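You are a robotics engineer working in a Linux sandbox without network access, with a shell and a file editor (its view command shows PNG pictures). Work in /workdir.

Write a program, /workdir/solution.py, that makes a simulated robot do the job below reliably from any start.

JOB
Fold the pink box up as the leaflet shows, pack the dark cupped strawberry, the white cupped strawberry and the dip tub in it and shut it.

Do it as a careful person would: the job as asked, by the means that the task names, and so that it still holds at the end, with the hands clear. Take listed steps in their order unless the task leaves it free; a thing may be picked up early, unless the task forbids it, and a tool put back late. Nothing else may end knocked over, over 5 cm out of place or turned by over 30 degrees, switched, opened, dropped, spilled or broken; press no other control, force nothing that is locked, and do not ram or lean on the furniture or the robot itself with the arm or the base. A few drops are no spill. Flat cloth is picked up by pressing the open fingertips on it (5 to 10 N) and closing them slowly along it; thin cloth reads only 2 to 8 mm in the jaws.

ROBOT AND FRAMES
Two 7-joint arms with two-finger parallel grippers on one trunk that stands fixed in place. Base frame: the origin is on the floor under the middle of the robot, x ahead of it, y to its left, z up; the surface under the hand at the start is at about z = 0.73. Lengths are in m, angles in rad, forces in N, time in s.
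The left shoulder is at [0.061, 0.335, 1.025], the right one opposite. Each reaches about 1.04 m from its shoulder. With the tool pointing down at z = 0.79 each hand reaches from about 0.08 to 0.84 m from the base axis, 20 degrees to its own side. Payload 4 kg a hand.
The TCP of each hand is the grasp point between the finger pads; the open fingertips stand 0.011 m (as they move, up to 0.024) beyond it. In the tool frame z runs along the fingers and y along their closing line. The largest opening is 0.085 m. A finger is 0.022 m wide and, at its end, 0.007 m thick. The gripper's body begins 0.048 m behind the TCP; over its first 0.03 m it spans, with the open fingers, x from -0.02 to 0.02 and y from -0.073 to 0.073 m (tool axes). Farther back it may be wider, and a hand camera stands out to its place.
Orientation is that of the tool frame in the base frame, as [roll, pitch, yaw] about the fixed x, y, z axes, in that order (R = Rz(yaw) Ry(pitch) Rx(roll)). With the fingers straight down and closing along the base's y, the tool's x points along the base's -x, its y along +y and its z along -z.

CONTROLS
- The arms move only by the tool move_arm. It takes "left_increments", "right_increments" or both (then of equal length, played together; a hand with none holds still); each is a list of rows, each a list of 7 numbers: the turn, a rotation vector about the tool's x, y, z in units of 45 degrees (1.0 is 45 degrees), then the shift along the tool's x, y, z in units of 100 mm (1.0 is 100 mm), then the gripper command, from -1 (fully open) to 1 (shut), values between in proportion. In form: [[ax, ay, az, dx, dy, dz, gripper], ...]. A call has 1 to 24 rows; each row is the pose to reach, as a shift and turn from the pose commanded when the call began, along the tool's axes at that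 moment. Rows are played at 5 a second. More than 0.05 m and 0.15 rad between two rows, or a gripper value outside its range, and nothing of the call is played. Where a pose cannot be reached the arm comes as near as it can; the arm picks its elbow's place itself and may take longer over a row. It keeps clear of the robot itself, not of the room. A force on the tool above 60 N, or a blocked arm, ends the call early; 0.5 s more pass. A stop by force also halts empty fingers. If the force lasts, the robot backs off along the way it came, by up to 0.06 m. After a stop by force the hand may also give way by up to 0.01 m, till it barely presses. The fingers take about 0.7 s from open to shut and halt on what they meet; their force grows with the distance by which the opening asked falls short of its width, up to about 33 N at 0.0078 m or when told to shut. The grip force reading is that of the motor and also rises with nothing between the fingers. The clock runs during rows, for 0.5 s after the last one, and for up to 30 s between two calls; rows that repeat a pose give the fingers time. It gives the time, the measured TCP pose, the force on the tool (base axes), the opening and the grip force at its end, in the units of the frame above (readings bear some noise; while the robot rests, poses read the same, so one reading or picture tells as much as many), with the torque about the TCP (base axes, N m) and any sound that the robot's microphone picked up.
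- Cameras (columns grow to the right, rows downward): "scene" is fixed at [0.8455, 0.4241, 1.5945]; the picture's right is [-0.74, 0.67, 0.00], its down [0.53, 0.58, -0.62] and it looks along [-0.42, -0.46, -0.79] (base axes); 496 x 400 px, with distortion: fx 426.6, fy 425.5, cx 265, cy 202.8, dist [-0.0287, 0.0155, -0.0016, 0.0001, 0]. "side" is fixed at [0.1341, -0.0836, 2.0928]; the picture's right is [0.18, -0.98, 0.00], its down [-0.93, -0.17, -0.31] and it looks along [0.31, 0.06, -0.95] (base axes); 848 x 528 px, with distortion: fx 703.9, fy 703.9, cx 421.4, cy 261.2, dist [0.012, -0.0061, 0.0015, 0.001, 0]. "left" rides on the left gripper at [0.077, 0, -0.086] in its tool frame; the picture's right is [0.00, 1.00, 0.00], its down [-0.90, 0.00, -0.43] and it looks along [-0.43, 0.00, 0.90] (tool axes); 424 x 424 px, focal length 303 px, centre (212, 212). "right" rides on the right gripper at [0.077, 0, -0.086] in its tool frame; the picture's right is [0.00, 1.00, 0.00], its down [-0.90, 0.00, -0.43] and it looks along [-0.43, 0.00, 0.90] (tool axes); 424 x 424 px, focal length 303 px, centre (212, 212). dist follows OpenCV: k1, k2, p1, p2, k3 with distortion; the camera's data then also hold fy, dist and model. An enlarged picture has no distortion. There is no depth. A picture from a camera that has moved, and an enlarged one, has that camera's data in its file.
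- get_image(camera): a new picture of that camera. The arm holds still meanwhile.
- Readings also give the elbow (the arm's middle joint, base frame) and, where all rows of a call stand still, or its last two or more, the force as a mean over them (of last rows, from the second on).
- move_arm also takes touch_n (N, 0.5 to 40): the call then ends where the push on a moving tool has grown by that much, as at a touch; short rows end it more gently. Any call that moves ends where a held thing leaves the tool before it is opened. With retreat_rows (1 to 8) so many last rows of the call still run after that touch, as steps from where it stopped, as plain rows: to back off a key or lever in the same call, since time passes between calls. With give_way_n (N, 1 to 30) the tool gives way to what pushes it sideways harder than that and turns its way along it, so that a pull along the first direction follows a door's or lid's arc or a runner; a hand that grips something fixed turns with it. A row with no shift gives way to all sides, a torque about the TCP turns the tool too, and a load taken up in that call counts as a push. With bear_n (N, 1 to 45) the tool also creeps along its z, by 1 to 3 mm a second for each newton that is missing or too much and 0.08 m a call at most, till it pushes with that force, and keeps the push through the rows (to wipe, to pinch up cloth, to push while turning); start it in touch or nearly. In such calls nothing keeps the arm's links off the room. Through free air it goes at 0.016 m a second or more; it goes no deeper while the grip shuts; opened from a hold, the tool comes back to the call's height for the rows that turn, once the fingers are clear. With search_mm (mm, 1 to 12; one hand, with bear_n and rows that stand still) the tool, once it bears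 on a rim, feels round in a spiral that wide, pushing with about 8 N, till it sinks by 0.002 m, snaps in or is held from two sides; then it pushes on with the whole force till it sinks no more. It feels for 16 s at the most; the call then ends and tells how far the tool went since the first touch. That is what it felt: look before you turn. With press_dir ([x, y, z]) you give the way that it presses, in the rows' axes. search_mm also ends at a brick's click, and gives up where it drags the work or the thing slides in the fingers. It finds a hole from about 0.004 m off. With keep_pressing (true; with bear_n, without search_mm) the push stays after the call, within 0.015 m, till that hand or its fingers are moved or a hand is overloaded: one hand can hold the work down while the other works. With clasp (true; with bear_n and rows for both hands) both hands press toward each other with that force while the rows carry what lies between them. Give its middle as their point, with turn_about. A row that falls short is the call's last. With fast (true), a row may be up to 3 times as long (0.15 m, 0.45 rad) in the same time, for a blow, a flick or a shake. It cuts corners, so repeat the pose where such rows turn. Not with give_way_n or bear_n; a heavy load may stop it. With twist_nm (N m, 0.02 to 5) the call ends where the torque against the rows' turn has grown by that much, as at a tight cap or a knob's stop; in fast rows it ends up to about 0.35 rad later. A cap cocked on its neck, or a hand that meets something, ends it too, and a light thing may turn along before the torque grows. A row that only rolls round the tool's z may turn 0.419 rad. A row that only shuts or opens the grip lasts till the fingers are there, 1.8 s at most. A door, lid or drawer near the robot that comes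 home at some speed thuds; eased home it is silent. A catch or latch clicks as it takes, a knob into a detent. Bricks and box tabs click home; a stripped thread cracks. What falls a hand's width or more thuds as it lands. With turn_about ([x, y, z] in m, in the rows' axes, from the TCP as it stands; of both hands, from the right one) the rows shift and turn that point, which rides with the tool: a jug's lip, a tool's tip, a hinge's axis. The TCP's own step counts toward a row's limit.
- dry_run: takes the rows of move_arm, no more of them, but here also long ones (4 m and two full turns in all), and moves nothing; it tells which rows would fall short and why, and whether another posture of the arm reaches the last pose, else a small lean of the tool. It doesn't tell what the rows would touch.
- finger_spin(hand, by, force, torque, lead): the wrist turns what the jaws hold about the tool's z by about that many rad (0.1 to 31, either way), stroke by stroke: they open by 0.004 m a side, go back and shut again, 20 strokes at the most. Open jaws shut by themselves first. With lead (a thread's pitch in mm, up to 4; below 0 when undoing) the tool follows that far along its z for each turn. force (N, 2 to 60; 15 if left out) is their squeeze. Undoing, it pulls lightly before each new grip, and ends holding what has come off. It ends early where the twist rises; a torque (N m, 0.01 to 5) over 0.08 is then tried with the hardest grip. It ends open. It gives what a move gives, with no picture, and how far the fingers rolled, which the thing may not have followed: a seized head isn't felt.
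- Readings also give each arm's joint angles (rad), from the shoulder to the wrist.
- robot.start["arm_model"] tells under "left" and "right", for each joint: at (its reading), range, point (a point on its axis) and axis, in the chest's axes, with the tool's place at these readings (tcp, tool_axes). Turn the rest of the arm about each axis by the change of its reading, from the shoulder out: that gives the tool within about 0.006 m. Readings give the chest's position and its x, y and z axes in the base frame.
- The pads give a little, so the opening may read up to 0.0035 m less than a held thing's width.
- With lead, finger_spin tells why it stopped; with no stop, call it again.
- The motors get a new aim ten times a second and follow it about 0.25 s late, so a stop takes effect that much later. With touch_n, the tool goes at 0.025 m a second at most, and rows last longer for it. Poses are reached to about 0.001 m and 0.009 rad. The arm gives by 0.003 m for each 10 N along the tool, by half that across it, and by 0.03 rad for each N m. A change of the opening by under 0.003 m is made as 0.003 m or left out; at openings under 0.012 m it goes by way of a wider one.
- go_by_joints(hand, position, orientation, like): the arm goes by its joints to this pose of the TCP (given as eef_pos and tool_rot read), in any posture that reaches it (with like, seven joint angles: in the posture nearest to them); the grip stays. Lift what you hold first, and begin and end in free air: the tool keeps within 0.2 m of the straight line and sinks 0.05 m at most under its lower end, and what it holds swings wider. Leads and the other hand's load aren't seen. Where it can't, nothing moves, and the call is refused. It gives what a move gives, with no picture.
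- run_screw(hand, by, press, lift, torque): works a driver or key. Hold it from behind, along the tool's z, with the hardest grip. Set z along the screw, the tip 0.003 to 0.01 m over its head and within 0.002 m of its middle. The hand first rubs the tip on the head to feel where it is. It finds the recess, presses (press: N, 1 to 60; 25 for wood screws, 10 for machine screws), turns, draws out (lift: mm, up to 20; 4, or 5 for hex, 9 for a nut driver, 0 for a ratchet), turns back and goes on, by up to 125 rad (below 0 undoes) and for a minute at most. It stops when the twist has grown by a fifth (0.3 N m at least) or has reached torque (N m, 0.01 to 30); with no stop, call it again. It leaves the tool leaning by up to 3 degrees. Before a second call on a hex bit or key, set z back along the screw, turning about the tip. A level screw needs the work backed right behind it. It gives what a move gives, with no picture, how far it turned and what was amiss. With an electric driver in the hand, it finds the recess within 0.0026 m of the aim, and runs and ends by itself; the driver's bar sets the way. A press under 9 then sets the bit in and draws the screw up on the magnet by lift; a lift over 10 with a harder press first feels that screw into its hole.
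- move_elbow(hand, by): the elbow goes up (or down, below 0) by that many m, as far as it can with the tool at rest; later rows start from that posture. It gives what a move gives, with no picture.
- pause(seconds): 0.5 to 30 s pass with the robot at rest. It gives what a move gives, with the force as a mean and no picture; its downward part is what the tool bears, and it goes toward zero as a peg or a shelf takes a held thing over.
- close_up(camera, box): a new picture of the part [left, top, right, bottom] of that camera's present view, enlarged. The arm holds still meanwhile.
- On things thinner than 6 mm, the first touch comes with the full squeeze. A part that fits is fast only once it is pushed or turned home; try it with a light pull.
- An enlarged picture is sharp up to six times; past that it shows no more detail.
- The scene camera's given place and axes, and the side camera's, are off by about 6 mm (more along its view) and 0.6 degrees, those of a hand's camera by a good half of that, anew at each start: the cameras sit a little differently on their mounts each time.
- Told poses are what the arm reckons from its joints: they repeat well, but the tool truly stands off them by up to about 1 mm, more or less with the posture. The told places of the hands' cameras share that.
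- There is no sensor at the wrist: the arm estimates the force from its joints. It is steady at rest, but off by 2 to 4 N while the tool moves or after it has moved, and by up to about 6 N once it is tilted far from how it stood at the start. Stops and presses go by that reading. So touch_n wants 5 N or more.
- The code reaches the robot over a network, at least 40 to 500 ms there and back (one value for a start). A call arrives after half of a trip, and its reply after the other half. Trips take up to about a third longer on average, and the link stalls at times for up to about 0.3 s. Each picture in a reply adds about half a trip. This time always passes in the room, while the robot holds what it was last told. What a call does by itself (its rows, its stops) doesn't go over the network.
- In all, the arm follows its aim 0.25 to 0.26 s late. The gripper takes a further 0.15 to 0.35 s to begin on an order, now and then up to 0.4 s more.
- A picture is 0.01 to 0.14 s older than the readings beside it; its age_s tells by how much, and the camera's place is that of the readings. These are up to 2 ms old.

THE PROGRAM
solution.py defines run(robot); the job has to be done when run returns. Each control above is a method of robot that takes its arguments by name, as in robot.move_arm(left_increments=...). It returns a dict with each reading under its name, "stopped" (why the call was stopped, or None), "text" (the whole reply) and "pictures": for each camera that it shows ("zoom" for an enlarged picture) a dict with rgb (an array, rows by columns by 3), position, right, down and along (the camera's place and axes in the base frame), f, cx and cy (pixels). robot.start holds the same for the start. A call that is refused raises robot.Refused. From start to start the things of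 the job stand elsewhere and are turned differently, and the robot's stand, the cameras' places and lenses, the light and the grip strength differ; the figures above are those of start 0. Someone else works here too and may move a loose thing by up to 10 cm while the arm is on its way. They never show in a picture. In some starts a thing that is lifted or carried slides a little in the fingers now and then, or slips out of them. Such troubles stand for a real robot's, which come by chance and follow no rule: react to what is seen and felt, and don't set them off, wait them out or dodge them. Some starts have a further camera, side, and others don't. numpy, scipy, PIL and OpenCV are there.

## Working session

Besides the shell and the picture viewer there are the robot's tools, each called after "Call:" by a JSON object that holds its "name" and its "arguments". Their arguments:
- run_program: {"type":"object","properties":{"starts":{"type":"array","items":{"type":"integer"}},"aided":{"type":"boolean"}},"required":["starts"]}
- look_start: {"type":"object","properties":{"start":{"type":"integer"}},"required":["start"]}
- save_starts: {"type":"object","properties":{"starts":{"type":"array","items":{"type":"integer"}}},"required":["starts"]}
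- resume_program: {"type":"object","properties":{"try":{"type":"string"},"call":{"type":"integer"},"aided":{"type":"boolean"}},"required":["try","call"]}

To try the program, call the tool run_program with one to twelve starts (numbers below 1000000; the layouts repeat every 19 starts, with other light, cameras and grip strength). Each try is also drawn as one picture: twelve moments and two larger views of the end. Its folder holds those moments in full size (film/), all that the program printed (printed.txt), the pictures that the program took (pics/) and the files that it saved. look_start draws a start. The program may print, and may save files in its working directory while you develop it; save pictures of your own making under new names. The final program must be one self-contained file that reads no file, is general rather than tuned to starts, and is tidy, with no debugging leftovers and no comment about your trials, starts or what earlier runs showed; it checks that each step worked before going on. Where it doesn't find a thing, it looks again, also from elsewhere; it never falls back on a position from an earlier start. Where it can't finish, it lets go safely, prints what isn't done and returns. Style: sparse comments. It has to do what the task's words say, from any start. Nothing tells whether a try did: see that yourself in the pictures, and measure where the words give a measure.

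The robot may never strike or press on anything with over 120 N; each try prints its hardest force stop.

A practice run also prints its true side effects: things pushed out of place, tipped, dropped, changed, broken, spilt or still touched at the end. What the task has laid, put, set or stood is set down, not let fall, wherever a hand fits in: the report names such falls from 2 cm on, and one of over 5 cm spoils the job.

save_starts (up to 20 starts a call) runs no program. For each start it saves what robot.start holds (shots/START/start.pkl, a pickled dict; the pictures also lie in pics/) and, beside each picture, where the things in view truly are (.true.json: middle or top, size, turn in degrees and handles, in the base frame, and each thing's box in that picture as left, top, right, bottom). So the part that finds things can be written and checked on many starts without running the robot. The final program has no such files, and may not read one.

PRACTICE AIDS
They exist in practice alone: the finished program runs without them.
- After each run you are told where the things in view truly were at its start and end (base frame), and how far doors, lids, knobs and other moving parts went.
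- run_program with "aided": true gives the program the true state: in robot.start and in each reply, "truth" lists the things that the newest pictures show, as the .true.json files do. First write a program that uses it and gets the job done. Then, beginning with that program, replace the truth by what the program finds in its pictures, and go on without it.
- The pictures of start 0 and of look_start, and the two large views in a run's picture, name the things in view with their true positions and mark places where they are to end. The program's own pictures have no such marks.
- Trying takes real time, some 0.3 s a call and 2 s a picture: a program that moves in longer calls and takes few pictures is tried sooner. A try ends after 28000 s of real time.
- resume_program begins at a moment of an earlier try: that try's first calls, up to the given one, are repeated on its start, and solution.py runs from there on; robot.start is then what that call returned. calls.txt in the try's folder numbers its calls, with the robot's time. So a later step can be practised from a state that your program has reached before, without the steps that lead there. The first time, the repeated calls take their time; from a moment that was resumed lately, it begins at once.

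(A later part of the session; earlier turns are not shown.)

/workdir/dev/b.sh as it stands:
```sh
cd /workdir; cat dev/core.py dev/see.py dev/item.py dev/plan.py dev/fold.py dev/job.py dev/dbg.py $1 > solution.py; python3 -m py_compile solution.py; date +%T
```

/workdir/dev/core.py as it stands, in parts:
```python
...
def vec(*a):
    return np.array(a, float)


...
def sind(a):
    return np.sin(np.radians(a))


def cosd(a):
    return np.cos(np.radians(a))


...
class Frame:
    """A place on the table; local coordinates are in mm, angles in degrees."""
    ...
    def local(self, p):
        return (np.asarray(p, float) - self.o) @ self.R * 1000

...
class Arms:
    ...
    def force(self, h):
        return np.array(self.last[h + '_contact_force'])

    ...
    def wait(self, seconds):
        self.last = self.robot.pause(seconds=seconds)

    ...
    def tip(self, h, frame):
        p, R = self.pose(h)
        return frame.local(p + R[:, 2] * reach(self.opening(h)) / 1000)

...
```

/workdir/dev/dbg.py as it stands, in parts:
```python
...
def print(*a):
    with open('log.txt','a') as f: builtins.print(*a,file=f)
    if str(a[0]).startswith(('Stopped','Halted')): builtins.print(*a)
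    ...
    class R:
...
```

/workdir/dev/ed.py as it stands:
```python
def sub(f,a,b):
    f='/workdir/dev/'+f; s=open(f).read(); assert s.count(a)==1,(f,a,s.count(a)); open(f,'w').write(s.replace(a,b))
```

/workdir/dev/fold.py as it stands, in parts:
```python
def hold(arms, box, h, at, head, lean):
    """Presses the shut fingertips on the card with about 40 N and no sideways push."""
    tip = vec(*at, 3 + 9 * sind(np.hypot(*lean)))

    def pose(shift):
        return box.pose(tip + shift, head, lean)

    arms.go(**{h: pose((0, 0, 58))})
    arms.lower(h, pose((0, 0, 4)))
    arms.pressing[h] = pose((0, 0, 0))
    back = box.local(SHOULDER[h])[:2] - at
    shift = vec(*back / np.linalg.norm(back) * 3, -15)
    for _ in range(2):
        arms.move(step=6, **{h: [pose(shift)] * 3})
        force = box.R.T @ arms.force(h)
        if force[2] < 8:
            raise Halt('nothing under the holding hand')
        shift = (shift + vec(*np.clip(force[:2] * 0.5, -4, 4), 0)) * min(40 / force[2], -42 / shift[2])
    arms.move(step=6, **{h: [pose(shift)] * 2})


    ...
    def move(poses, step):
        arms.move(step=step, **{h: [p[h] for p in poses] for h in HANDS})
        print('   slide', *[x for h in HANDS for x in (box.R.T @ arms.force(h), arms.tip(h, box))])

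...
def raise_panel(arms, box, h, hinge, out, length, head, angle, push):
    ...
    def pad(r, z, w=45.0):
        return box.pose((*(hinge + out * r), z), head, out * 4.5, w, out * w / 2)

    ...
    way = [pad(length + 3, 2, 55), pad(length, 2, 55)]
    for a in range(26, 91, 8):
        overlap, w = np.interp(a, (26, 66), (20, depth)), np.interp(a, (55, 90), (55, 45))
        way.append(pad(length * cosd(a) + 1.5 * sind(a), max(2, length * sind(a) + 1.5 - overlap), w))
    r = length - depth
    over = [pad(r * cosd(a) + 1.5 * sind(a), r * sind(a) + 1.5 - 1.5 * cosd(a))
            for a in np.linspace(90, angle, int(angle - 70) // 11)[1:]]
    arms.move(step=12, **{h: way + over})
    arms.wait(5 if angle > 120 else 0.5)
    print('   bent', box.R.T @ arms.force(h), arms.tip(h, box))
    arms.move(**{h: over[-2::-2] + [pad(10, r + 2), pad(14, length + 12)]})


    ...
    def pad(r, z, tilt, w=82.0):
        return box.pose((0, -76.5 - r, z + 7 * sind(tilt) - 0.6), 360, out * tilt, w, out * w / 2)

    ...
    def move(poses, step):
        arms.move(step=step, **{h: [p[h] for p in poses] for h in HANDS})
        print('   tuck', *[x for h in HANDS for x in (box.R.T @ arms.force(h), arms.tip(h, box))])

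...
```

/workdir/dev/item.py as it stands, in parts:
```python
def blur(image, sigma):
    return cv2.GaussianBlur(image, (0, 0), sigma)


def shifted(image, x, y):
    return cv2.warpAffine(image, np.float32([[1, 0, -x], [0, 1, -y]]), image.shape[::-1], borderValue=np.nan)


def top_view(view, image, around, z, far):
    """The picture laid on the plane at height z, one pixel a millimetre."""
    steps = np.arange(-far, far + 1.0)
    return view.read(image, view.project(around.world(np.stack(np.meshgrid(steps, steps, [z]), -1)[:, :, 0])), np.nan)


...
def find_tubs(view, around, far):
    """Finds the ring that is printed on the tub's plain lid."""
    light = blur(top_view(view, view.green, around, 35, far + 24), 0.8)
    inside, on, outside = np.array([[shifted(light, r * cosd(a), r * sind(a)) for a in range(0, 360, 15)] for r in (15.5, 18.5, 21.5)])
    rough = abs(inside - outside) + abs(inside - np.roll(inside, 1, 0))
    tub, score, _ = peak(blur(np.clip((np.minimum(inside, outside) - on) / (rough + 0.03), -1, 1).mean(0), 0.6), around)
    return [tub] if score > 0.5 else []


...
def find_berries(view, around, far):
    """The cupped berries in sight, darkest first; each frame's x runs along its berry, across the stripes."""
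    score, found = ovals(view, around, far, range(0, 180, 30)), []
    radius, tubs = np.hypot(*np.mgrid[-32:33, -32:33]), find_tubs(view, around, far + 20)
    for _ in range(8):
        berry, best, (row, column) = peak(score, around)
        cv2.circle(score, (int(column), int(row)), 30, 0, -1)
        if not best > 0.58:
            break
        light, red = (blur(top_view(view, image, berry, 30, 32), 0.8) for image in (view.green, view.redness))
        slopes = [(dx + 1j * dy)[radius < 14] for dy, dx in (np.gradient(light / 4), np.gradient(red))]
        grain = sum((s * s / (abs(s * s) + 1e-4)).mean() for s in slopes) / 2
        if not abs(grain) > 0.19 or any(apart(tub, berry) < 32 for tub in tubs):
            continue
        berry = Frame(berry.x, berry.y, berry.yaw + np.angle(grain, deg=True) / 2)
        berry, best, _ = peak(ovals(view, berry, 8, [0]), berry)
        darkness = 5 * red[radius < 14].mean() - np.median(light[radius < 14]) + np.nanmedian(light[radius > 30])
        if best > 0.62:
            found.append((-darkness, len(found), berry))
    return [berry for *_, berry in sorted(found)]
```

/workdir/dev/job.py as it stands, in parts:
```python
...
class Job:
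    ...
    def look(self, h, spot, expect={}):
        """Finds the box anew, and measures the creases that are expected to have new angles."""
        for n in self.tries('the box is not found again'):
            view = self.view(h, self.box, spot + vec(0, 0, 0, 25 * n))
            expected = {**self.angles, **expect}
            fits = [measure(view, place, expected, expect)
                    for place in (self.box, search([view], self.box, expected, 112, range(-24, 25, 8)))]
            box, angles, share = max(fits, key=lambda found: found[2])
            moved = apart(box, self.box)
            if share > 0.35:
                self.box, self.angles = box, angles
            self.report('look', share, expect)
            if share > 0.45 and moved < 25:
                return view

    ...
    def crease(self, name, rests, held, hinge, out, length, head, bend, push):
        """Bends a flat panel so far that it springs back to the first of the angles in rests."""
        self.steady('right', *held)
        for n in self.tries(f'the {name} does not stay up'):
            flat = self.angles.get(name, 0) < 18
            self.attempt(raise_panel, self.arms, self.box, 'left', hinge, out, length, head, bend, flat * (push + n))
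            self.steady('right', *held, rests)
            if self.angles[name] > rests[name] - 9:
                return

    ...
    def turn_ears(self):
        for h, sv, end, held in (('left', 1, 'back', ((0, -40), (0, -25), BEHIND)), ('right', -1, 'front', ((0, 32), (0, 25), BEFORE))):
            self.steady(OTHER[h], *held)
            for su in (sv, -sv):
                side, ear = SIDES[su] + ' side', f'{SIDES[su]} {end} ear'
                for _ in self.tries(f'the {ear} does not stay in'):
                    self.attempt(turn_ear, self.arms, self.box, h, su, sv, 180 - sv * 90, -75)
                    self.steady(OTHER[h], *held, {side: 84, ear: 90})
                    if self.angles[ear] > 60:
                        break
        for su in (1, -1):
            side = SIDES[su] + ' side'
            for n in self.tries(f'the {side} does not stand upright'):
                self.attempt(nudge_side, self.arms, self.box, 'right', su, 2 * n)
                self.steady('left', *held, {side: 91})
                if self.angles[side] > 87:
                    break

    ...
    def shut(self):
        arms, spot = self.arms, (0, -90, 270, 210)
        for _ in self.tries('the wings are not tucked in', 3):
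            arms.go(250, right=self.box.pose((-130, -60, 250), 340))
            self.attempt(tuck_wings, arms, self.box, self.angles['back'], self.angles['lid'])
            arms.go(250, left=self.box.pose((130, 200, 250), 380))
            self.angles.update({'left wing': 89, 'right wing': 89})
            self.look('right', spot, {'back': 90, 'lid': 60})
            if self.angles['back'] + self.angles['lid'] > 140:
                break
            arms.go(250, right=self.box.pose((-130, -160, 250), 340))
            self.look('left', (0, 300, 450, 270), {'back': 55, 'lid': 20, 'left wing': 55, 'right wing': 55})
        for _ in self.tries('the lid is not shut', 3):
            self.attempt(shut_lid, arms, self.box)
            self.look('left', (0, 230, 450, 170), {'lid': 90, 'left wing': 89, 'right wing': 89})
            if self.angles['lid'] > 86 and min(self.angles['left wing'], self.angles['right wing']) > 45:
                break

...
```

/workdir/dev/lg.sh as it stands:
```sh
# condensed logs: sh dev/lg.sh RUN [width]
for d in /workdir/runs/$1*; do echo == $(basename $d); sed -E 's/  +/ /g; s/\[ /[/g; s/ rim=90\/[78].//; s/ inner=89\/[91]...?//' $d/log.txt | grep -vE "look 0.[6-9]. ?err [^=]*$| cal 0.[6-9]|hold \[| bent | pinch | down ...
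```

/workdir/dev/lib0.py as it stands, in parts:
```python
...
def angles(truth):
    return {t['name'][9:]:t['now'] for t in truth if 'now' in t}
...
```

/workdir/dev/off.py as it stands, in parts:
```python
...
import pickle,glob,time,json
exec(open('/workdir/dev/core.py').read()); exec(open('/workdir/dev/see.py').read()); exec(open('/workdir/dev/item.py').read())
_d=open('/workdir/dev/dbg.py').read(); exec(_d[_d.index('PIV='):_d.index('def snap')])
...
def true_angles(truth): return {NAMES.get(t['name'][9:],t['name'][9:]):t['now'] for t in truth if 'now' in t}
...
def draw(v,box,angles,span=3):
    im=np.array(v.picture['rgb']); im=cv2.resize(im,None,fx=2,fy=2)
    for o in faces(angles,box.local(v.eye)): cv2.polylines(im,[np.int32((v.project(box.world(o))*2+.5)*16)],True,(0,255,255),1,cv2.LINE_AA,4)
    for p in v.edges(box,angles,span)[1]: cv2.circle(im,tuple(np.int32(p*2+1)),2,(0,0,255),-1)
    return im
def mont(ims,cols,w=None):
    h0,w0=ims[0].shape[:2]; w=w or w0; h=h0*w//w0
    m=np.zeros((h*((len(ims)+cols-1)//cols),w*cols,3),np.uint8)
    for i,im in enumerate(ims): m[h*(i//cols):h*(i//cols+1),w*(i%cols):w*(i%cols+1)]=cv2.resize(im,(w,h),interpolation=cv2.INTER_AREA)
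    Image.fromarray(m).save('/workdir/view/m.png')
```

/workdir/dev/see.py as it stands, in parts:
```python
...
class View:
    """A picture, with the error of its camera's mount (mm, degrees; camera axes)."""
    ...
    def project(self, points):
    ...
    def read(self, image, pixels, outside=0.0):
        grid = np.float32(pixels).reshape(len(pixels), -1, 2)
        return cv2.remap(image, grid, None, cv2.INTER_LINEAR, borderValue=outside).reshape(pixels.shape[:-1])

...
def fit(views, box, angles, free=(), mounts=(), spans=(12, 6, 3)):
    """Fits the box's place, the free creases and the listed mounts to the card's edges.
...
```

Call:
{"name": "resume_program", "arguments": {"try": "059_start36", "call": 174}}

```text
start 36: the program ran to its end; ended at 419 s after 30 calls; force stops 0; side effects: none; picture: runs/060_start36/film.png
truly, at the start (base frame, m): pink box middle [0.393, 0.123, 0.731], turned 22.0 degrees; dark cupped strawberry middle [0.404, -0.176, 0.752], turned 176.0 degrees; pink box inside top [0.392, 0.124, 0.733], turned 22.0 degrees; white cupped strawberry middle [0.473, -0.18, 0.752], turned 176.0 degrees; dip tub middle [0.543, -0.184, 0.749], turned 86.0 degrees; order tray middle [0.474, -0.18, 0.735], turned 86.0 degrees; pink box right side middle [0.501, 0.166, 0.731], turned to -0.0 degrees (shut 90.0, open 0.0); pink box front wall middle [0.43, 0.029, 0.731], turned to -0.0 degrees (shut 90.0, open 0.0); pink box right front ear middle [0.539, 0.071, 0.731], turned to -0.0 degrees (shut 90.0, open 0.0); pink box back wall middle [0.355, 0.217, 0.731], turned to -0.0 degrees (shut 90.0, open 0.0); pink box right back ear middle [0.463, 0.259, 0.731], turned to 0.0 degrees (shut 90.0, open 0.0);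 pink box wall top middle [0.441, 0.003, 0.731], turned to -0.0 degrees (shut 90.0, open 0.0); pink box inner wall middle [0.451, -0.023, 0.731], turned to -0.0 degrees (shut 90.0, open 0.0); pink box left side middle [0.285, 0.08, 0.731], turned to -0.0 degrees (shut 90.0, open 0.0); pink box left front ear middle [0.323, -0.015, 0.731], turned to -0.0 degrees (shut 90.0, open 0.0); pink box left back ear middle [0.248, 0.173, 0.731], turned to 0.0 degrees (shut 90.0, open 0.0)
truly, at the end (base frame, m): pink box middle [0.482, 0.117, 0.732], turned 2.0 degrees; dark cupped strawberry middle [0.404, -0.176, 0.752], turned 176.0 degrees; pink box inside top [0.481, 0.119, 0.733], turned 2.0 degrees; white cupped strawberry middle [0.473, -0.18, 0.752], turned 176.0 degrees; dip tub middle [0.543, -0.184, 0.749], turned 86.0 degrees; pink box lid middle [0.476, 0.314, 0.731], turned to 0.0 degrees (shut 90.0, open 0.0); pink box back wall middle [0.479, 0.218, 0.732], turned to -0.0 degrees (shut 90.0, open 0.0); pink box right back ear middle [0.544, 0.192, 0.756], turned to 89.3 degrees (shut 90.0, open 0.0); pink box right lid wing middle [0.582, 0.32, 0.732], turned to 0.5 degrees (shut 90.0, open 0.0); pink box left back ear middle [0.416, 0.188, 0.755], turned to 90.6 degrees (shut 90.0, open 0.0); pink box left lid wing middle [0.371, 0.315, 0.732], turned to 0.4 degrees (shut 90.0, open 0.0); pink box lid flap middle [0.474, 0.406, 0.732], turned to 0.3 degrees (shut 90.0, open 0.0); pink box right side middle [0.573, 0.12, 0.756], turned to 89.2 degrees (shut 90.0, open 0.0); pink box left side middle [0.391, 0.115, 0.756], turned to 91.4 degrees (shut 90.0, open 0.0); pink box inner wall middle [0.483, 0.048, 0.756], turned to 89.2 degrees (shut 90.0, open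 0.0); pink box wall top middle [0.483, 0.044, 0.781], turned to 89.9 degrees (shut 90.0, open 0.0)
truly, parts that move: pink box right side turns from 90 (shut) to 0 (open) degrees: -0 at the start, -0 to 151.6 on the way, 89.2 at the end; pink box front wall turns from 90 (shut) to 0 (open) degrees: -0 at the start, -0 to 90.6 on the way, 89.4 at the end; pink box right front ear turns from 90 (shut) to 0 (open) degrees: -0 at the start, -46.7 to 159.1 on the way, 89.6 at the end; pink box back wall turns from 90 (shut) to 0 (open) degrees: -0 at the start, -0.2 to 0.4 on the way, -0 at the end; pink box right back ear turns from 90 (shut) to 0 (open) degrees: 0 at the start, -46.7 to 155.7 on the way, 89.3 at the end; pink box wall top turns from 90 (shut) to 0 (open) degrees: -0 at the start, -0 to 97.6 on the way, 89.9 at the end; pink box inner wall turns from 90 (shut) to 0 (open) degrees: -0 at the start, -1.5 to 109 on the way, 89.2 at the end; pink box left side turns from 90 (shut) to 0 (open) degrees: -0 at the start, -0 to 158.6 on the way, 91.4 at the end
```

```bash
cd /workdir; cut -c1-130 runs/060*/log.txt
```

```text
(0, -22) [ 0.7  1.1 -0.3  0.9  0.   0.8 -2.4]
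0 [ 1.7 -0.3  1.2] [ 14.3 159.3   7.3] [-0.6 -0.6  1. ] [-0.1  0.3  0.2]
-15 [-1.6 -5.  17.2] [ 14.8 160.    6.7] [ 1.3  1.4 15.3] [ 0.3 -0.1  0.3]
-20 [-2.7 -6.9 23. ] [ 14.9 160.    6.6] [ 1.8  1.9 20.2] [ 0.4 -0.2  0.2]
-24 [-2.9 -7.1 26.8] [ 15.  160.4   6.6] [ 2.3  2.6 24.2] [ 0.6 -0.3  0.2]
-28 [-3.7 -8.8 31.5] [ 15.1 160.4   6.6] [ 2.7  3.  28.1] [ 0.7 -0.4  0.2]
-31 [-4.9 -9.4 35. ] [ 15.1 160.5   6.6] [ 3.   3.3 31.1] [ 0.8 -0.4  0.2]
-34 [ -6.2 -11.1  38.8] [ 15.2 160.5   6.6] [ 3.4  3.6 34.1] [ 0.8 -0.4  0.2]
-38 [ -6.8 -12.4  43.3] [ 15.1 160.5   6.5] [ 3.7  4.  38. ] [ 1.  -0.6  0.2]
(-10, -30) [ 0.7  1.  -0.3  1.3  0.   0.3 -2.4]
0 [1.1 1.  0.5] [ 15.  159.9   9.1] [ 0.1 -0.1  1.3] [ 0.1  0.3 -0.2]
-15 [-3.1 -5.  18.1] [ 15.1 160.    8.3] [ 1.4  1.3 15.4] [ 0.6 -0.1 -0.2]
-20 [-3.9 -6.4 24. ] [ 15.  159.9   8.1] [ 1.8  1.7 20.2] [ 0.8 -0.3 -0.2]
-24 [-4.6 -7.8 28.8] [ 15.  160.    8.2] [ 2.1  2.1 24.2] [ 0.9 -0.4 -0.2]
-28 [ -6.4 -10.4  33.9] [ 15.  160.    8.1] [ 2.5  2.5 28.1] [ 1.  -0.5 -0.3]
-31 [ -6.7 -11.1  37.3] [ 15.1 160.    8. ] [ 2.8  2.8 31. ] [ 1.1 -0.7 -0.3]
-34 [ -8.  -12.9  41. ] [ 15.1 160.1   8.1] [ 3.1  3.1 34. ] [ 1.2 -0.8 -0.3]
-38 [ -8.7 -13.5  44.8] [ 15.4 160.7   8. ] [ 3.8  4.  37.9] [ 1.5 -0.9 -0.2]
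(0, -10) [ 0.9  1.2 -0.2  0.6  0.1  1.1 -2.5]
0 [ 0.3  0.1 -1.1] [ 14.5 159.7   5.2] [-0.4 -0.3  0.6] [-0.1  0.2 -0.1]
-15 [-1.6 -2.7 14. ] [ 14.9 160.1   4.7] [ 1.3  1.6 15.1] [ 0.2 -0.2 -0.1]
-20 [-3.6 -5.5 20.3] [ 15.  160.2   4.7] [ 1.9  2.2 20.1] [ 0.2 -0.2 -0.1]
-24 [-4.  -6.7 24.9] [ 15.  160.3   4.6] [ 2.2  2.6 24. ] [ 0.3 -0.3 -0.2]
-28 [-5.7 -9.  29.8] [ 15.  160.3   4.5] [ 2.6  3.  27.9] [ 0.3 -0.4 -0.3]
-31 [-5.6 -9.5 33. ] [ 15.  160.3   4.5] [ 2.9  3.3 30.9] [ 0.3 -0.5 -0.3]
-34 [ -6.9 -10.1  36.5] [ 15.  160.3   4.5] [ 3.2  3.6 33.9] [ 0.4 -0.5 -0.3]
-38 [ -7.3 -11.1  40.7] [ 15.1 160.3   4.5] [ 3.6  4.  37.9] [ 0.5 -0.6 -0.2]
```

```bash
cd /workdir; python3 - <<'E'
exec(open('/workdir/dev/ed.py').read())
sub('core.py',"* min(40 / force[2], -42 / shift[2])","\n        shift *= min(40 / force[2], 37 / np.linalg.norm(shift))")
sub('core.py',"shift = (shift + vec(*np.clip(force[:2] * 0.5, -4, 4), 0)) \n","shift += vec(*np.clip(force[:2] * 0.5, -4, 4), 0)\n")
sub('fold.py','''    arms.wait(5 if angle > 120 else 0.5)
''','''    if angle > 160:
        # The ears meet the base and resist, so the arm gives; this makes up for it.
        for _ in range(2):
            print('   miss', box.R.T @ arms.force(h), arms.tip(h, box))
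            miss = np.clip(pad(-39, 15)[0] - arms.pose(h)[0], -0.006, 0.006)
            arms.move(step=4, **{h: [(arms.aim[h][0] + miss, *over[-1][1:])] * 2})
    arms.wait(4 if angle > 120 else 0.5)
''')
sub('job.py',"""            if self.angles[name] > rests[name] - 9:
""","""            if self.angles[name] > rests[name] - (2 if 'side' in name else 10):
""")
sub('job.py',"""                if self.angles[side] > 87:
""","""                if self.angles[side] > 87 - n:
""")
E
grep -n "shift" dev/core.py | tail -6
sh dev/b.sh; for s in 21 24 28; do sh dev/lg.sh 059_start$s 125 | grep -vE "place|[lr][fb]e=|packed|item|set "; done
```

```text
04:12:08
== 059_start21
51 v7 look 0.76 MOVED [52. -118. -2.7] 
66 v9 look 0.76 MOVED [17.1 -16.4 2.3] 
258 v24 look 0.82 rs=88/88
266 v25 look 0.82 ls=92/92
304 v26 look 0.77 front=47/36 rim=0/20
 >> 331.6 heard: click, click
 rim [-6.6 -1.5 26.3] [-1. -70.6 51.1]
337 v27 look 0.85 front=89/89
373 v30 look 0.76 lw=46/46
394 v32 look 0.77 rw=45/46
403 v33 look 1.00 
444 v35 look 0.96 flap=90/88
452 v36 look 0.41 
454 v37 look 0.40 
456 v38 look 0.51 
467 v39 look 0.58 
512 v40 look 0.79 back=46/45 lid=15/nan
 tuck [6.8 -1.8 1. ] [79.9 184.1 133.7] [-4.4 0.8 1.2] [-81.1 184.4 140.8]
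 tuck [6.5 -0.2 1.9] [88.1 45.6 137.3] [-3.2 1.7 0.6] [-88.9 45.7 138.4]
 tuck [6.4 -1.2 3.7] [89.3 0.9 108. ] [-2.3 1.2 2.2] [-88.6 1.8 107.6]
 tuck [2.6 -1.1 4.8] [95.3 -9.9 88. ] [0.3 0.8 -0.8] [-96.2 -11.1 87.8]
 tuck [1.6 -0.3 1. ] [132.4 1.8 98.6] [0. 0.2 -0.3] [-132.5 2.2 103. ]
626 v53 look 0.81 back=91/nan lid=59/60
 shut [3.5 -1.6 5.2] [-0. -18.1 54.4]
648 v54 look 0.70 lid=89/91 lw=90/88 rw=90/88
== 059_start24
53 v7 look 0.82 MOVED [4.4 16.1 3.8] 
277 v22 look 0.82 rs=87/88
286 v23 look 0.82 ls=91/92
327 v24 look 0.81 front=49/44 rim=0/9
 >> 358.0 heard: click, click
 rim [-2.7 -3.1 24.7] [-0.2 -71.2 51.4]
364 v25 look 0.77 front=88/89
407 v28 look 0.92 lw=46/46
432 v30 look 0.94 rw=46/47
443 v31 look 1.00 
488 v33 look 0.97 flap=90/88
499 v34 look 0.45 
562 v36 look 0.86 back=47/45 lid=15/nan
 tuck [5.2 -1.2 -0.9] [80.1 182.5 135.1] [-2.1 0.6 1.7] [-81.7 182.9 140.2]
 tuck [4.7 -0.3 1.5] [87.7 46.5 137.3] [-0.5 0.1 0.5] [-87.8 45.5 138. ]
 >> 677.9 stopped in row 11 (left hand): the held thing left the tool; the commanded pose is now the measured one
 tuck [2.8 0.1 0.4] [88.9 2.1 108.6] [-0.3 -0.1 0.2] [-89.3 2. 107. ]
 tuck [0.2 -0.6 2.9] [94.9 -10.1 87.7] [2. -0. 0.7] [-96.2 -11.5 86.9]
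 tuck [0.6 -1.2 -0.4] [132.4 1.5 97.9] [0.4 -1.8 0.3] [-132. 1.8 101.8]
689 v47 look 0.64 MOVED [-0. -5.7 -0.3] back=91/nan lid=59/60
 shut [1.4 -0.1 3.8] [-0.3 -18.3 54.1]
713 v48 look 0.80 lid=88/90 lw=90/88 rw=90/88
== 059_start28
50 v7 look 0.74 MOVED [13.3 -22. -6.1] 
62 v8 look 0.75 MOVED [5.7 2.7 -2.8] 
246 v23 look 0.77 rs=88/88
253 v24 look 0.76 ls=92/92
290 v25 look 0.69 front=45/33 rim=0/22
 >> 320.3 heard: click, click
 rim [-7. -2.3 24.4] [0.3 -71.3 52.1]
326 v26 look 0.71 front=89/89
361 v29 look 0.69 lw=45/45
381 v31 look 0.71 rw=46/46
390 v32 look 1.00 
429 v34 look 0.94 flap=90/89
439 v35 look 0.54 
493 v37 look 0.75 back=46/45 lid=16/nan
 tuck [5.5 -0. 0.1] [81.5 185. 132.6] [-4.6 0.3 0.7] [-81. 186.1 139.8]
 tuck [3.7 0.3 3.1] [89.4 44.9 136.7] [-4.5 0.9 -1.3] [-88.6 45.9 138.4]
 tuck [4.1 -1.9 4. ] [90.1 0.2 107.7] [-2.4 1.6 0.9] [-88.4 2.1 107.6]
 tuck [-0.2 0.7 2.1] [95.7 -10.1 87.6] [0.4 0.9 -0.9] [-96.2 -10.5 87.9]
 tuck [0. 0.7 1.2] [133.6 1.3 98.5] [0.6 0.6 -0.9] [-133. 2.3 102.8]
598 v49 look 0.76 MOVED [0.5 -10.2 -0.8] back=91/nan lid=57/58
 shut [-0.9 -0.4 4. ] [0.6 -18.9 54.7]
619 v50 look 0.79 lid=88/90 lw=90/88 rw=90/88Traceback (most recent call last):
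  File "<stdin>", line 2, in <module>
  File "<string>", line 2, in sub
AssertionError: ('/workdir/dev/core.py', '* min(40 / force[2], -42 / shift[2])', 0)
```

```bash
cd /workdir; python3 - <<'E'
exec(open('/workdir/dev/ed.py').read())
sub('fold.py',"""        shift = (shift + vec(*np.clip(force[:2] * 0.5, -4, 4), 0)) * min(40 / force[2], -42 / shift[2])
""","""        shift[:2] += np.clip(force[:2] * 0.5, -4, 4)
        shift *= min(40 / force[2], 37 / np.linalg.norm(shift))
""")
sub('fold.py','''    arms.wait(5 if angle > 120 else 0.5)
''','''    if angle > 160:
        # The ears meet the base and resist, so the arm gives; this makes up for it.
        for _ in range(2):
            print('   miss', box.R.T @ arms.force(h), arms.tip(h, box))
            miss = np.clip(pad(-39, 15)[0] - arms.pose(h)[0], -0.006, 0.006)
            arms.move(step=4, **{h: [(arms.aim[h][0] + miss, *over[-1][1:])] * 2})
    arms.wait(4 if angle > 120 else 0.5)
''')
sub('job.py',"""            if self.angles[name] > rests[name] - 9:
""","""            if self.angles[name] > rests[name] - (2 if 'side' in name else 10):
""")
sub('job.py',"""                if self.angles[side] > 87:
""","""                if self.angles[side] > 87 - n:
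""")
E
sh dev/b.sh; cat > dev/sv.py <<'E'
# sv.py RUN v1 v2 ... : draws logged views with the model at the logged (prior) box, refitted
import sys
exec(open('/workdir/dev/off.py').read())
ims=[]
for a in sys.argv[1:]:
    if '_' in a: run=a; continue
    d=pickle.load(open(f'/workdir/runs/{run}/v{int(a):03d}.pkl','rb')); v=View(d['pic'],d['mount']); ang={**d['angles'],**true_angles(d['truth'] or [])}
    b,_,sh=fit([v],Frame(*d['box']),ang); im=draw(v,b,ang); cv2.putText(im,f'{run} {a} {sh:.2f}',(5,30),0,1,(255,255,0),2); ims.append(im)
mont(ims,min(len(ims),3),600)
E
python3 dev/sv.py 059_start21 36 39 40 41 53 54
```

```text
04:12:23
```

View /workdir/view/m.png

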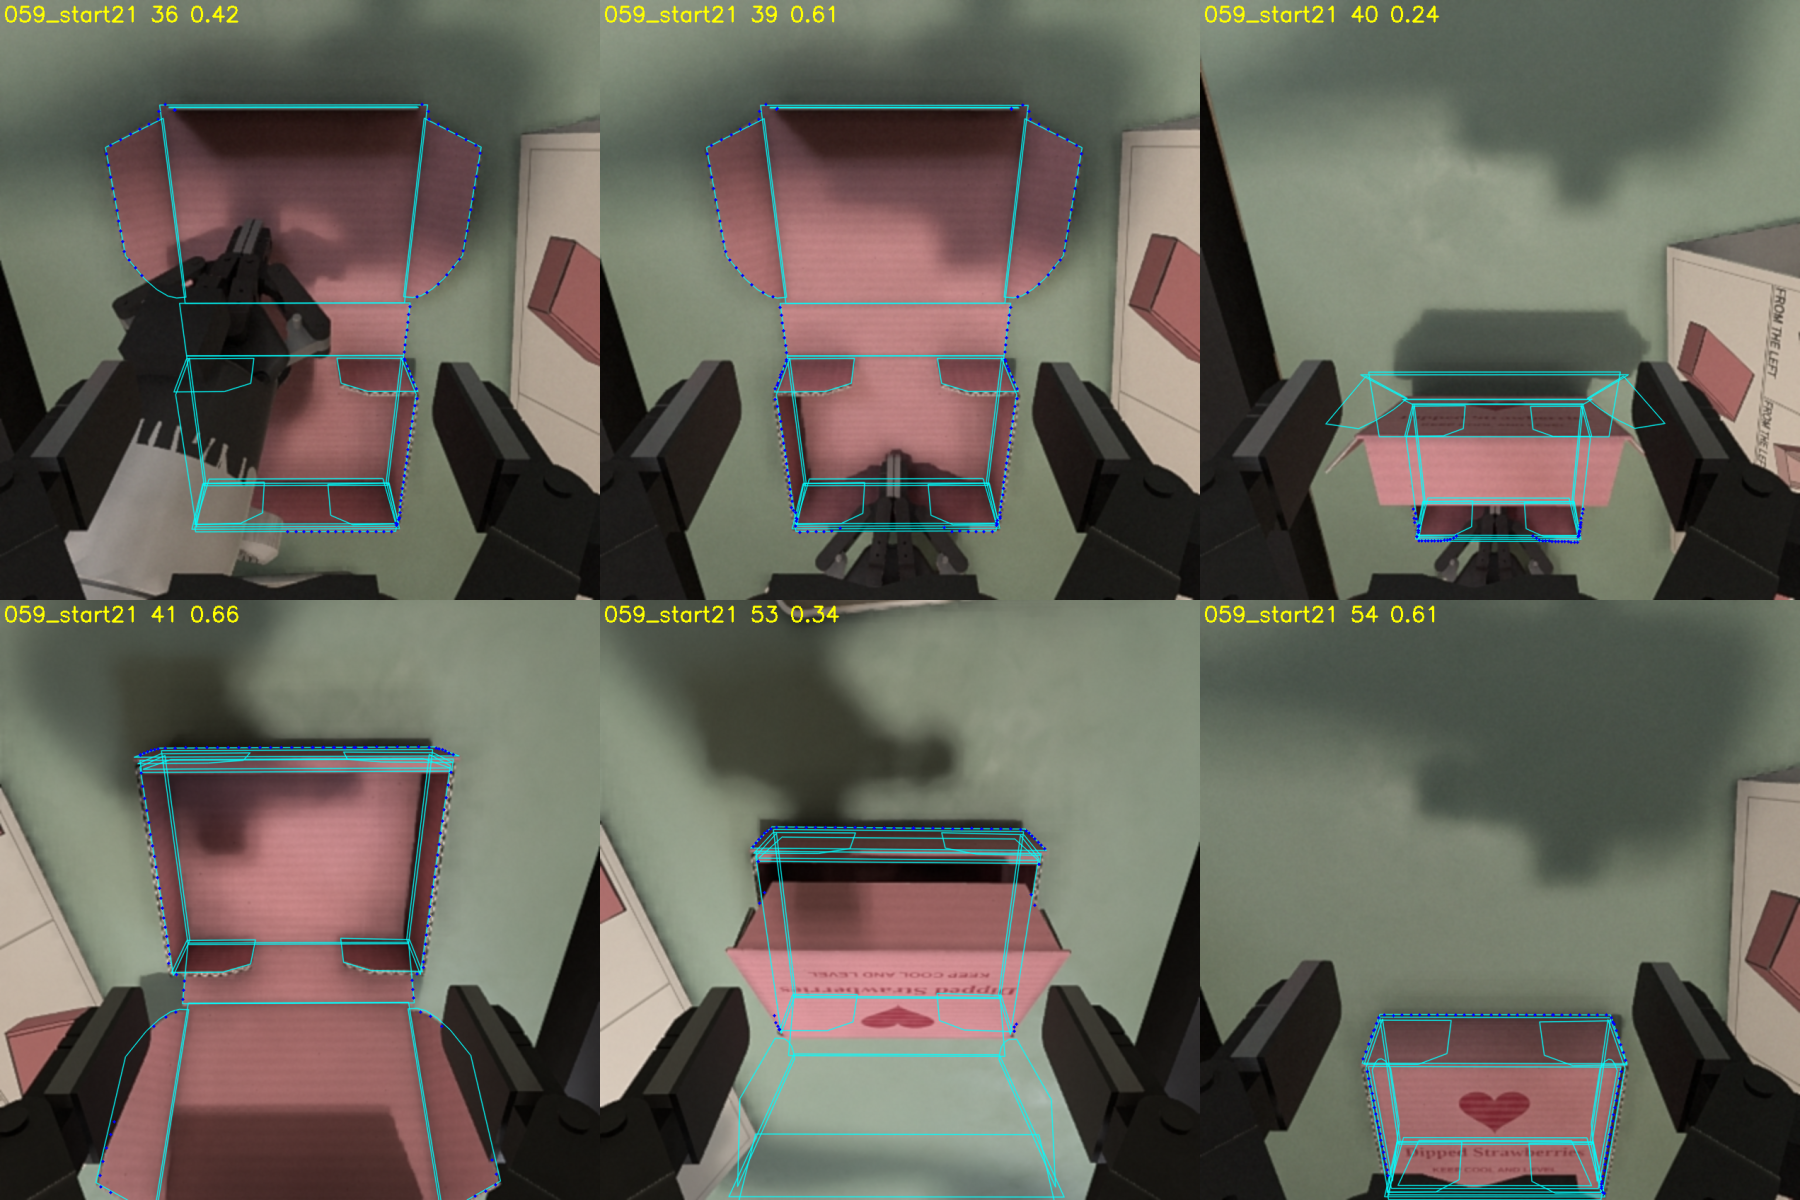

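```bash
cd /workdir; python3 - <<'E'
exec(open('/workdir/dev/ed.py').read())
sub('job.py',"""            if share > 0.35:
                self.box""","""            if share > 0.3:
                self.box""")
sub('job.py',"if share > 0.45 and moved < 25:","if share > 0.45 and moved < 25 or share > 0.3 and moved < 4:")
sub('job.py',"self.look('left', (0, 230, 450, 170), {'lid'","self.look('left', (0, 170, 450, 170), {'lid'")
E
sh dev/b.sh;  for s in 21 24 28; do sh dev/lg.sh 059_start$s 125 | grep -E "packed|item|set "; done
```

```text
04:12:59
525 v43 item white cupped strawberry 3 step 1.0
537 v43 set [50.1 14.6 9.4] 41.300000000000004 [-0.6 1.5 2.9]
544 v44 packed [array([51., 14.])]
554 v47 item dark cupped strawberry 1 step 0.0
567 v47 set [-50.3 14.7 9.9] 41.6 [-1.2 1.2 2.9]
574 v48 packed [array([-47. , 11.2]), array([51.1, 14. ])]
582 v51 item dip tub -56 step 0.0
592 v51 set [0.2 -11.7 13.3] 47.199999999999996 [-0.6 1.7 1.7]
599 v52 packed [array([2., -11.])]
578 v39 item dark cupped strawberry 2 step 0.0
592 v39 set [50.5 14.2 11.3] 41.2 [0.7 -1. 5.6]
600 v40 packed [array([49.1, 14. ])]
608 v42 item white cupped strawberry 3 step 0.0
623 v42 set [-50.1 13.2 9.7] 41.5 [2.5 -1.6 2.9]
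630 v43 packed [array([49.2, 14. ]), array([-49.1, 12. ])]
638 v45 item dip tub -29 step 0.0
650 v45 set [0.3 -11.8 13.2] 47.6 [3.1 -0.1 3.5]
658 v46 packed [array([1., -11.])]
506 v40 item dark cupped strawberry 0 step 1.0
518 v40 set [50. 14.4 9.1] 40.5 [0.4 0.8 0.2]
524 v41 packed [array([51., 14.])]
530 v43 item white cupped strawberry 1 step 0.0
542 v43 set [-50.2 14.2 9. ] 40.800000000000004 [-0.3 0.6 1. ]
548 v44 packed [array([51., 14.]), array([-49., 14.])]
556 v47 item dip tub -44 step 1.0
566 v47 set [-0.3 -11.2 14. ] 47.9 [-0.1 1.7 1. ]
573 v48 packed [array([1., -10.])]
```

```bash
cd /workdir; cat > /tmp/g.py <<'E'
exec(open('/workdir/dev/off.py').read())
src=open('/workdir/dev/item.py').read().replace("        if not abs(grain) > 0.19","        print('    cand',(berry.o[:2]*1000).round(),round(best,2),round(abs(grain),2))\n        if not abs(grain) > 0.19").replace("        if best > 0.62:","        print('      ->',round(best,2),round(darkness,2))\n        if best > 0.62:").replace("    return [tub] if","    print('    tub',(tub.o[:2]*1000).round(),round(score,2))\n    return [tub] if")
exec(src)
ims=[]
for run,n in (('059_start21',42),('059_start21',45),('059_start21',49),('056_start13',47),('056_start13',48),('059_start28',45)):
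    d=pickle.load(open(f'/workdir/runs/{run}/v{n:03d}.pkl','rb')); v=View(d['pic'],d['mount'])
    print(run,n,[(t['name'][:5],t['centre'][:2]) for t in d['truth'] if 'straw' in t['name'] or 'dip' in t['name']])
    find_berries(v,Frame(.52,-.27,0),200); ims.append(np.array(d['pic']['rgb']))
mont(ims,3,600)
E
python3 /tmp/g.py
```

```text
059_start21 42 [('dark ', [0.318, -0.324]), ('white', [0.387, -0.318]), ('dip t', [0.457, -0.312])]
    tub [ 394. -322.] 0.22
    cand [ 389. -318.] 0.75 0.49
      -> 0.77 1.05
    cand [ 497. -126.] 0.68 0.19
      -> 0.57 2.17
    cand [332. -75.] 0.6 0.31
      -> 0.59 1.09
    cand [ 356. -127.] 0.6 0.18
059_start21 45 [('dark ', [0.318, -0.324]), ('white', [0.474, -0.038]), ('dip t', [0.457, -0.312])]
    tub [ 457. -310.] 0.18
    cand [ 496. -126.] 0.68 0.19
    cand [332. -74.] 0.61 0.29
      -> 0.59 1.07
    cand [ 357. -127.] 0.6 0.18
059_start21 49 [('dark ', [0.373, -0.038]), ('white', [0.474, -0.038]), ('dip t', [0.457, -0.312])]
    tub [ 457. -310.] 0.29
    cand [ 496. -125.] 0.69 0.2
      -> 0.57 2.08
    cand [332. -74.] 0.61 0.27
      -> 0.58 0.88
    cand [ 356. -126.] 0.59 0.19
      -> 0.51 2.22
056_start13 47 [('dark ', [0.497, -0.079]), ('white', [0.397, -0.059]), ('dip t', [0.315, -0.335])]
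    tub [406. -72.] 0.13
    cand [ 339. -103.] 0.69 0.25
      -> 0.59 2.34
    cand [502. -87.] 0.68 0.43
      -> 0.68 1.88
056_start13 48 [('dark ', [0.497, -0.079]), ('white', [0.397, -0.059]), ('dip t', [0.315, -0.335])]
    tub [ 314. -334.] 0.79
    cand [496. -77.] 0.7 0.4
      -> 0.7 1.47
    cand [339. -98.] 0.67 0.24
      -> 0.63 2.87
    cand [ 324. -338.] 0.61 0.22
    cand [ 514. -158.] 0.59 0.13
    cand [521. -94.] 0.59 0.38
      -> 0.58 1.83
059_start28 45 [('dark ', [0.538, 0.045]), ('white', [0.44, 0.026]), ('dip t', [0.497, -0.24])]
    tub [ 498. -239.] 0.32
```

View /workdir/view/m.png

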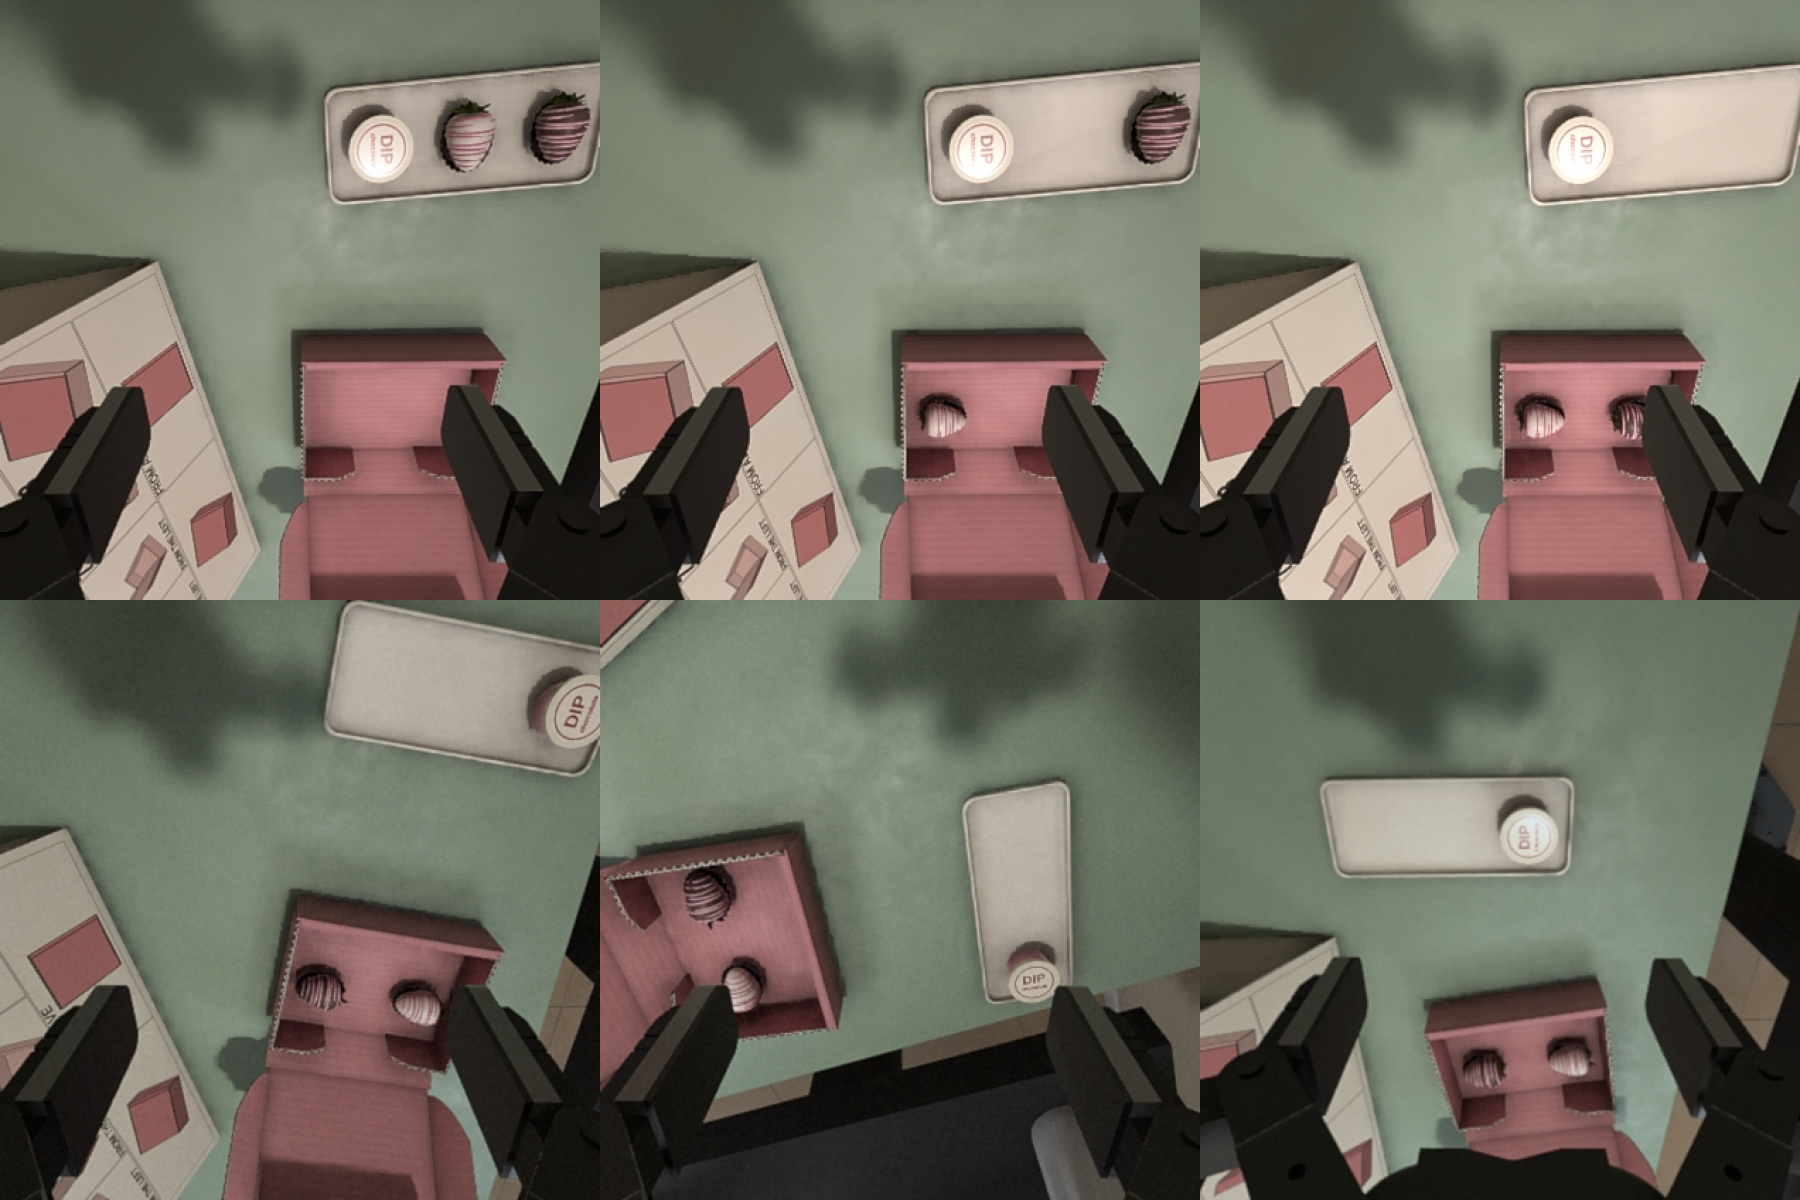

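```bash
cd /workdir; cat > dev/items_data.py <<'E'
exec(open('/workdir/dev/off.py').read())
def dataset(pattern='runs/0[5-9]*/v*.pkl'):
    out=[]
    for f in sorted(glob.glob('/workdir/'+pattern)):
        d=pickle.load(open(f,'rb'))
        if d['hand']=='right' and d['truth'] and 30<d['angles'].get('back',0)<60:
            out.append((f[14:-4],View(d['pic'],d['mount']),{t['name'].split()[0]:t for t in d['truth'] if 'straw' in t['name'] or 'dip' in t['name']}))
    return out
E
cat > /tmp/g.py <<'E'
exec(open('/workdir/dev/items_data.py').read())
d=pickle.load(open('/workdir/runs/054_start107/data.pkl','rb')); print(type(d),len(d),type(d[0][0]),d[0][0].keys() if hasattr(d[0][0],'keys') else [type(x) for x in d[0][0]], type(d[1]))
D=dataset(); print(len(D))
E
python3 /tmp/g.py
```

```text
<class 'tuple'> 2 <class 'dict'> dict_keys(['pic', 'hand', 'truth', 'name', 'time']) <class 'dict'>
75
```

```bash
cd /workdir; cat > dev/items_data.py <<'E'
exec(open('/workdir/dev/off.py').read())
def things(truth): return {t['name'].split()[0]:t for t in truth if 'straw' in t['name'] or 'dip' in t['name']}
def dataset(pattern='runs/0[5-9]*/v*.pkl',old=True):
    out=[]
    for f in sorted(glob.glob('/workdir/runs/054*/data.pkl'))*old:
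        vs,m=pickle.load(open(f,'rb'))
        out+=[(f[14:-9]+f'/{i}',View(d['pic'],m[d['hand']]),things(d['truth'])) for i,d in enumerate(vs) if i>=6]
    for f in sorted(glob.glob('/workdir/'+pattern)):
        d=pickle.load(open(f,'rb'))
        if d['hand']=='right' and d['truth'] and 30<d['angles'].get('back',0)<60:
            out.append((f[14:-4],View(d['pic'],d['mount']),things(d['truth'])))
    return out
def centre(v):
    c=v.eye+v.axes[2]*(0.75-v.eye[2])/v.axes[2][2]; return Frame(c[0],c[1],0)
def whole(v,t):
    p=v.project(vec(*t['centre'])+vec((.026,0,.01),(-.026,0,.01),(0,.026,.01),(0,-.026,.01))); return (p>2).all() and (p<421).all() and (p[:,1]<255).all() or ((p[:,0]>125)&(p[:,0]<300)&(p[:,1]<400)&(p[:,1]>2)).all()
E
cat > /tmp/g.py <<'E'
exec(open('/workdir/dev/items_data.py').read())
D=dataset(); R=[]
for name,v,T in D:
    around=centre(v); far=200
    light,red = (blur(top_view(v, im, around, 35, far + 24), 0.8) for im in (v.green,v.redness))
    def ring(im,rs): return np.array([[shifted(im, r * cosd(a), r * sind(a)) for a in range(0, 360, 15)] for r in rs])
    inside,on,outside,beyond=ring(light,(15.5,18.5,21.5,27))
    ri,ro,rou=ring(red,(15.5,18.5,21.5))
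    rough = abs(inside - outside) + abs(inside - np.roll(inside, 1, 0))
    S={}
    S['old']=np.clip((np.minimum(inside, outside) - on) / (rough + 0.03), -1, 1).mean(0)
    rr=abs(ri-rou)+abs(ri-np.roll(ri,1,0))
    S['red']=np.clip((ro-np.maximum(ri,rou))/(rr+0.008),-1,1).mean(0)
    S['mid']=np.clip(((inside+outside)/2 - on) / (rough + 0.01), -1, 1).mean(0)
    S['both']=(S['red']+S['mid'])/2
    S['edge']=0.7*S['both']+0.3*np.clip((outside-beyond)/(rough+0.05),-1,1).mean(0)
    row=[]
    for k,s in S.items():
        s=np.nan_to_num(blur(s,.6)); tv=np.nan
        if 'dip' in T:
            q=around.local(vec(*T['dip']['centre']))[:2]+far+24; m=np.zeros(s.shape,np.uint8); cv2.circle(m,tuple(np.int32(q)),6,1,-1)
            if m.any() and whole(v,T['dip']): tv=s[m>0].max()
            s=s*(m==0)
        row.append((tv,s.max()))
    R.append(row)
R=np.array(R)
for i,k in enumerate(S):
    t=R[:,i,0]; t=np.sort(t[~np.isnan(t)]); print(k,len(t),'true low',t[:12],'false high',np.sort(R[:,i,1])[-5:])
i=4; print([D[j][0] for j in np.argsort(np.nan_to_num(R[:,i,0],nan=9))[:8]])
E
time python3 /tmp/g.py
```

```text
old 96 true low [-0.32 -0.21 -0.08 -0.07 -0.07 -0.04  0.16  0.19  0.2   0.27  0.29  0.31] false high [0.38 0.38 0.38 0.38 0.39]
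red 96 true low [-0.24 -0.05 -0.03 -0.03  0.02  0.07  0.09  0.2   0.31  0.35  0.35  0.35] false high [0.2  0.2  0.21 0.22 0.25]
mid 96 true low [-0.03  0.1   0.17  0.18  0.18  0.19  0.41  0.43  0.44  0.45  0.48  0.49] false high [0.57 0.58 0.58 0.58 0.59]
both 96 true low [-0.15  0.02  0.06  0.08  0.1   0.13  0.28  0.3   0.38  0.4   0.42  0.44] false high [0.32 0.32 0.33 0.33 0.36]
edge 96 true low [-0.03  0.    0.02  0.03  0.08  0.13  0.39  0.49  0.49  0.51  0.52  0.56] false high [0.23 0.24 0.24 0.25 0.27]
['056_start3/v051', '054_start108/6', '059_start28/v049', '059_start24/v047', '059_start21/v053', '054_start106/7', '054_start102/7', '054_start101/12']
real	0m32.402s
user	0m35.123s
sys	0m10.584s
```

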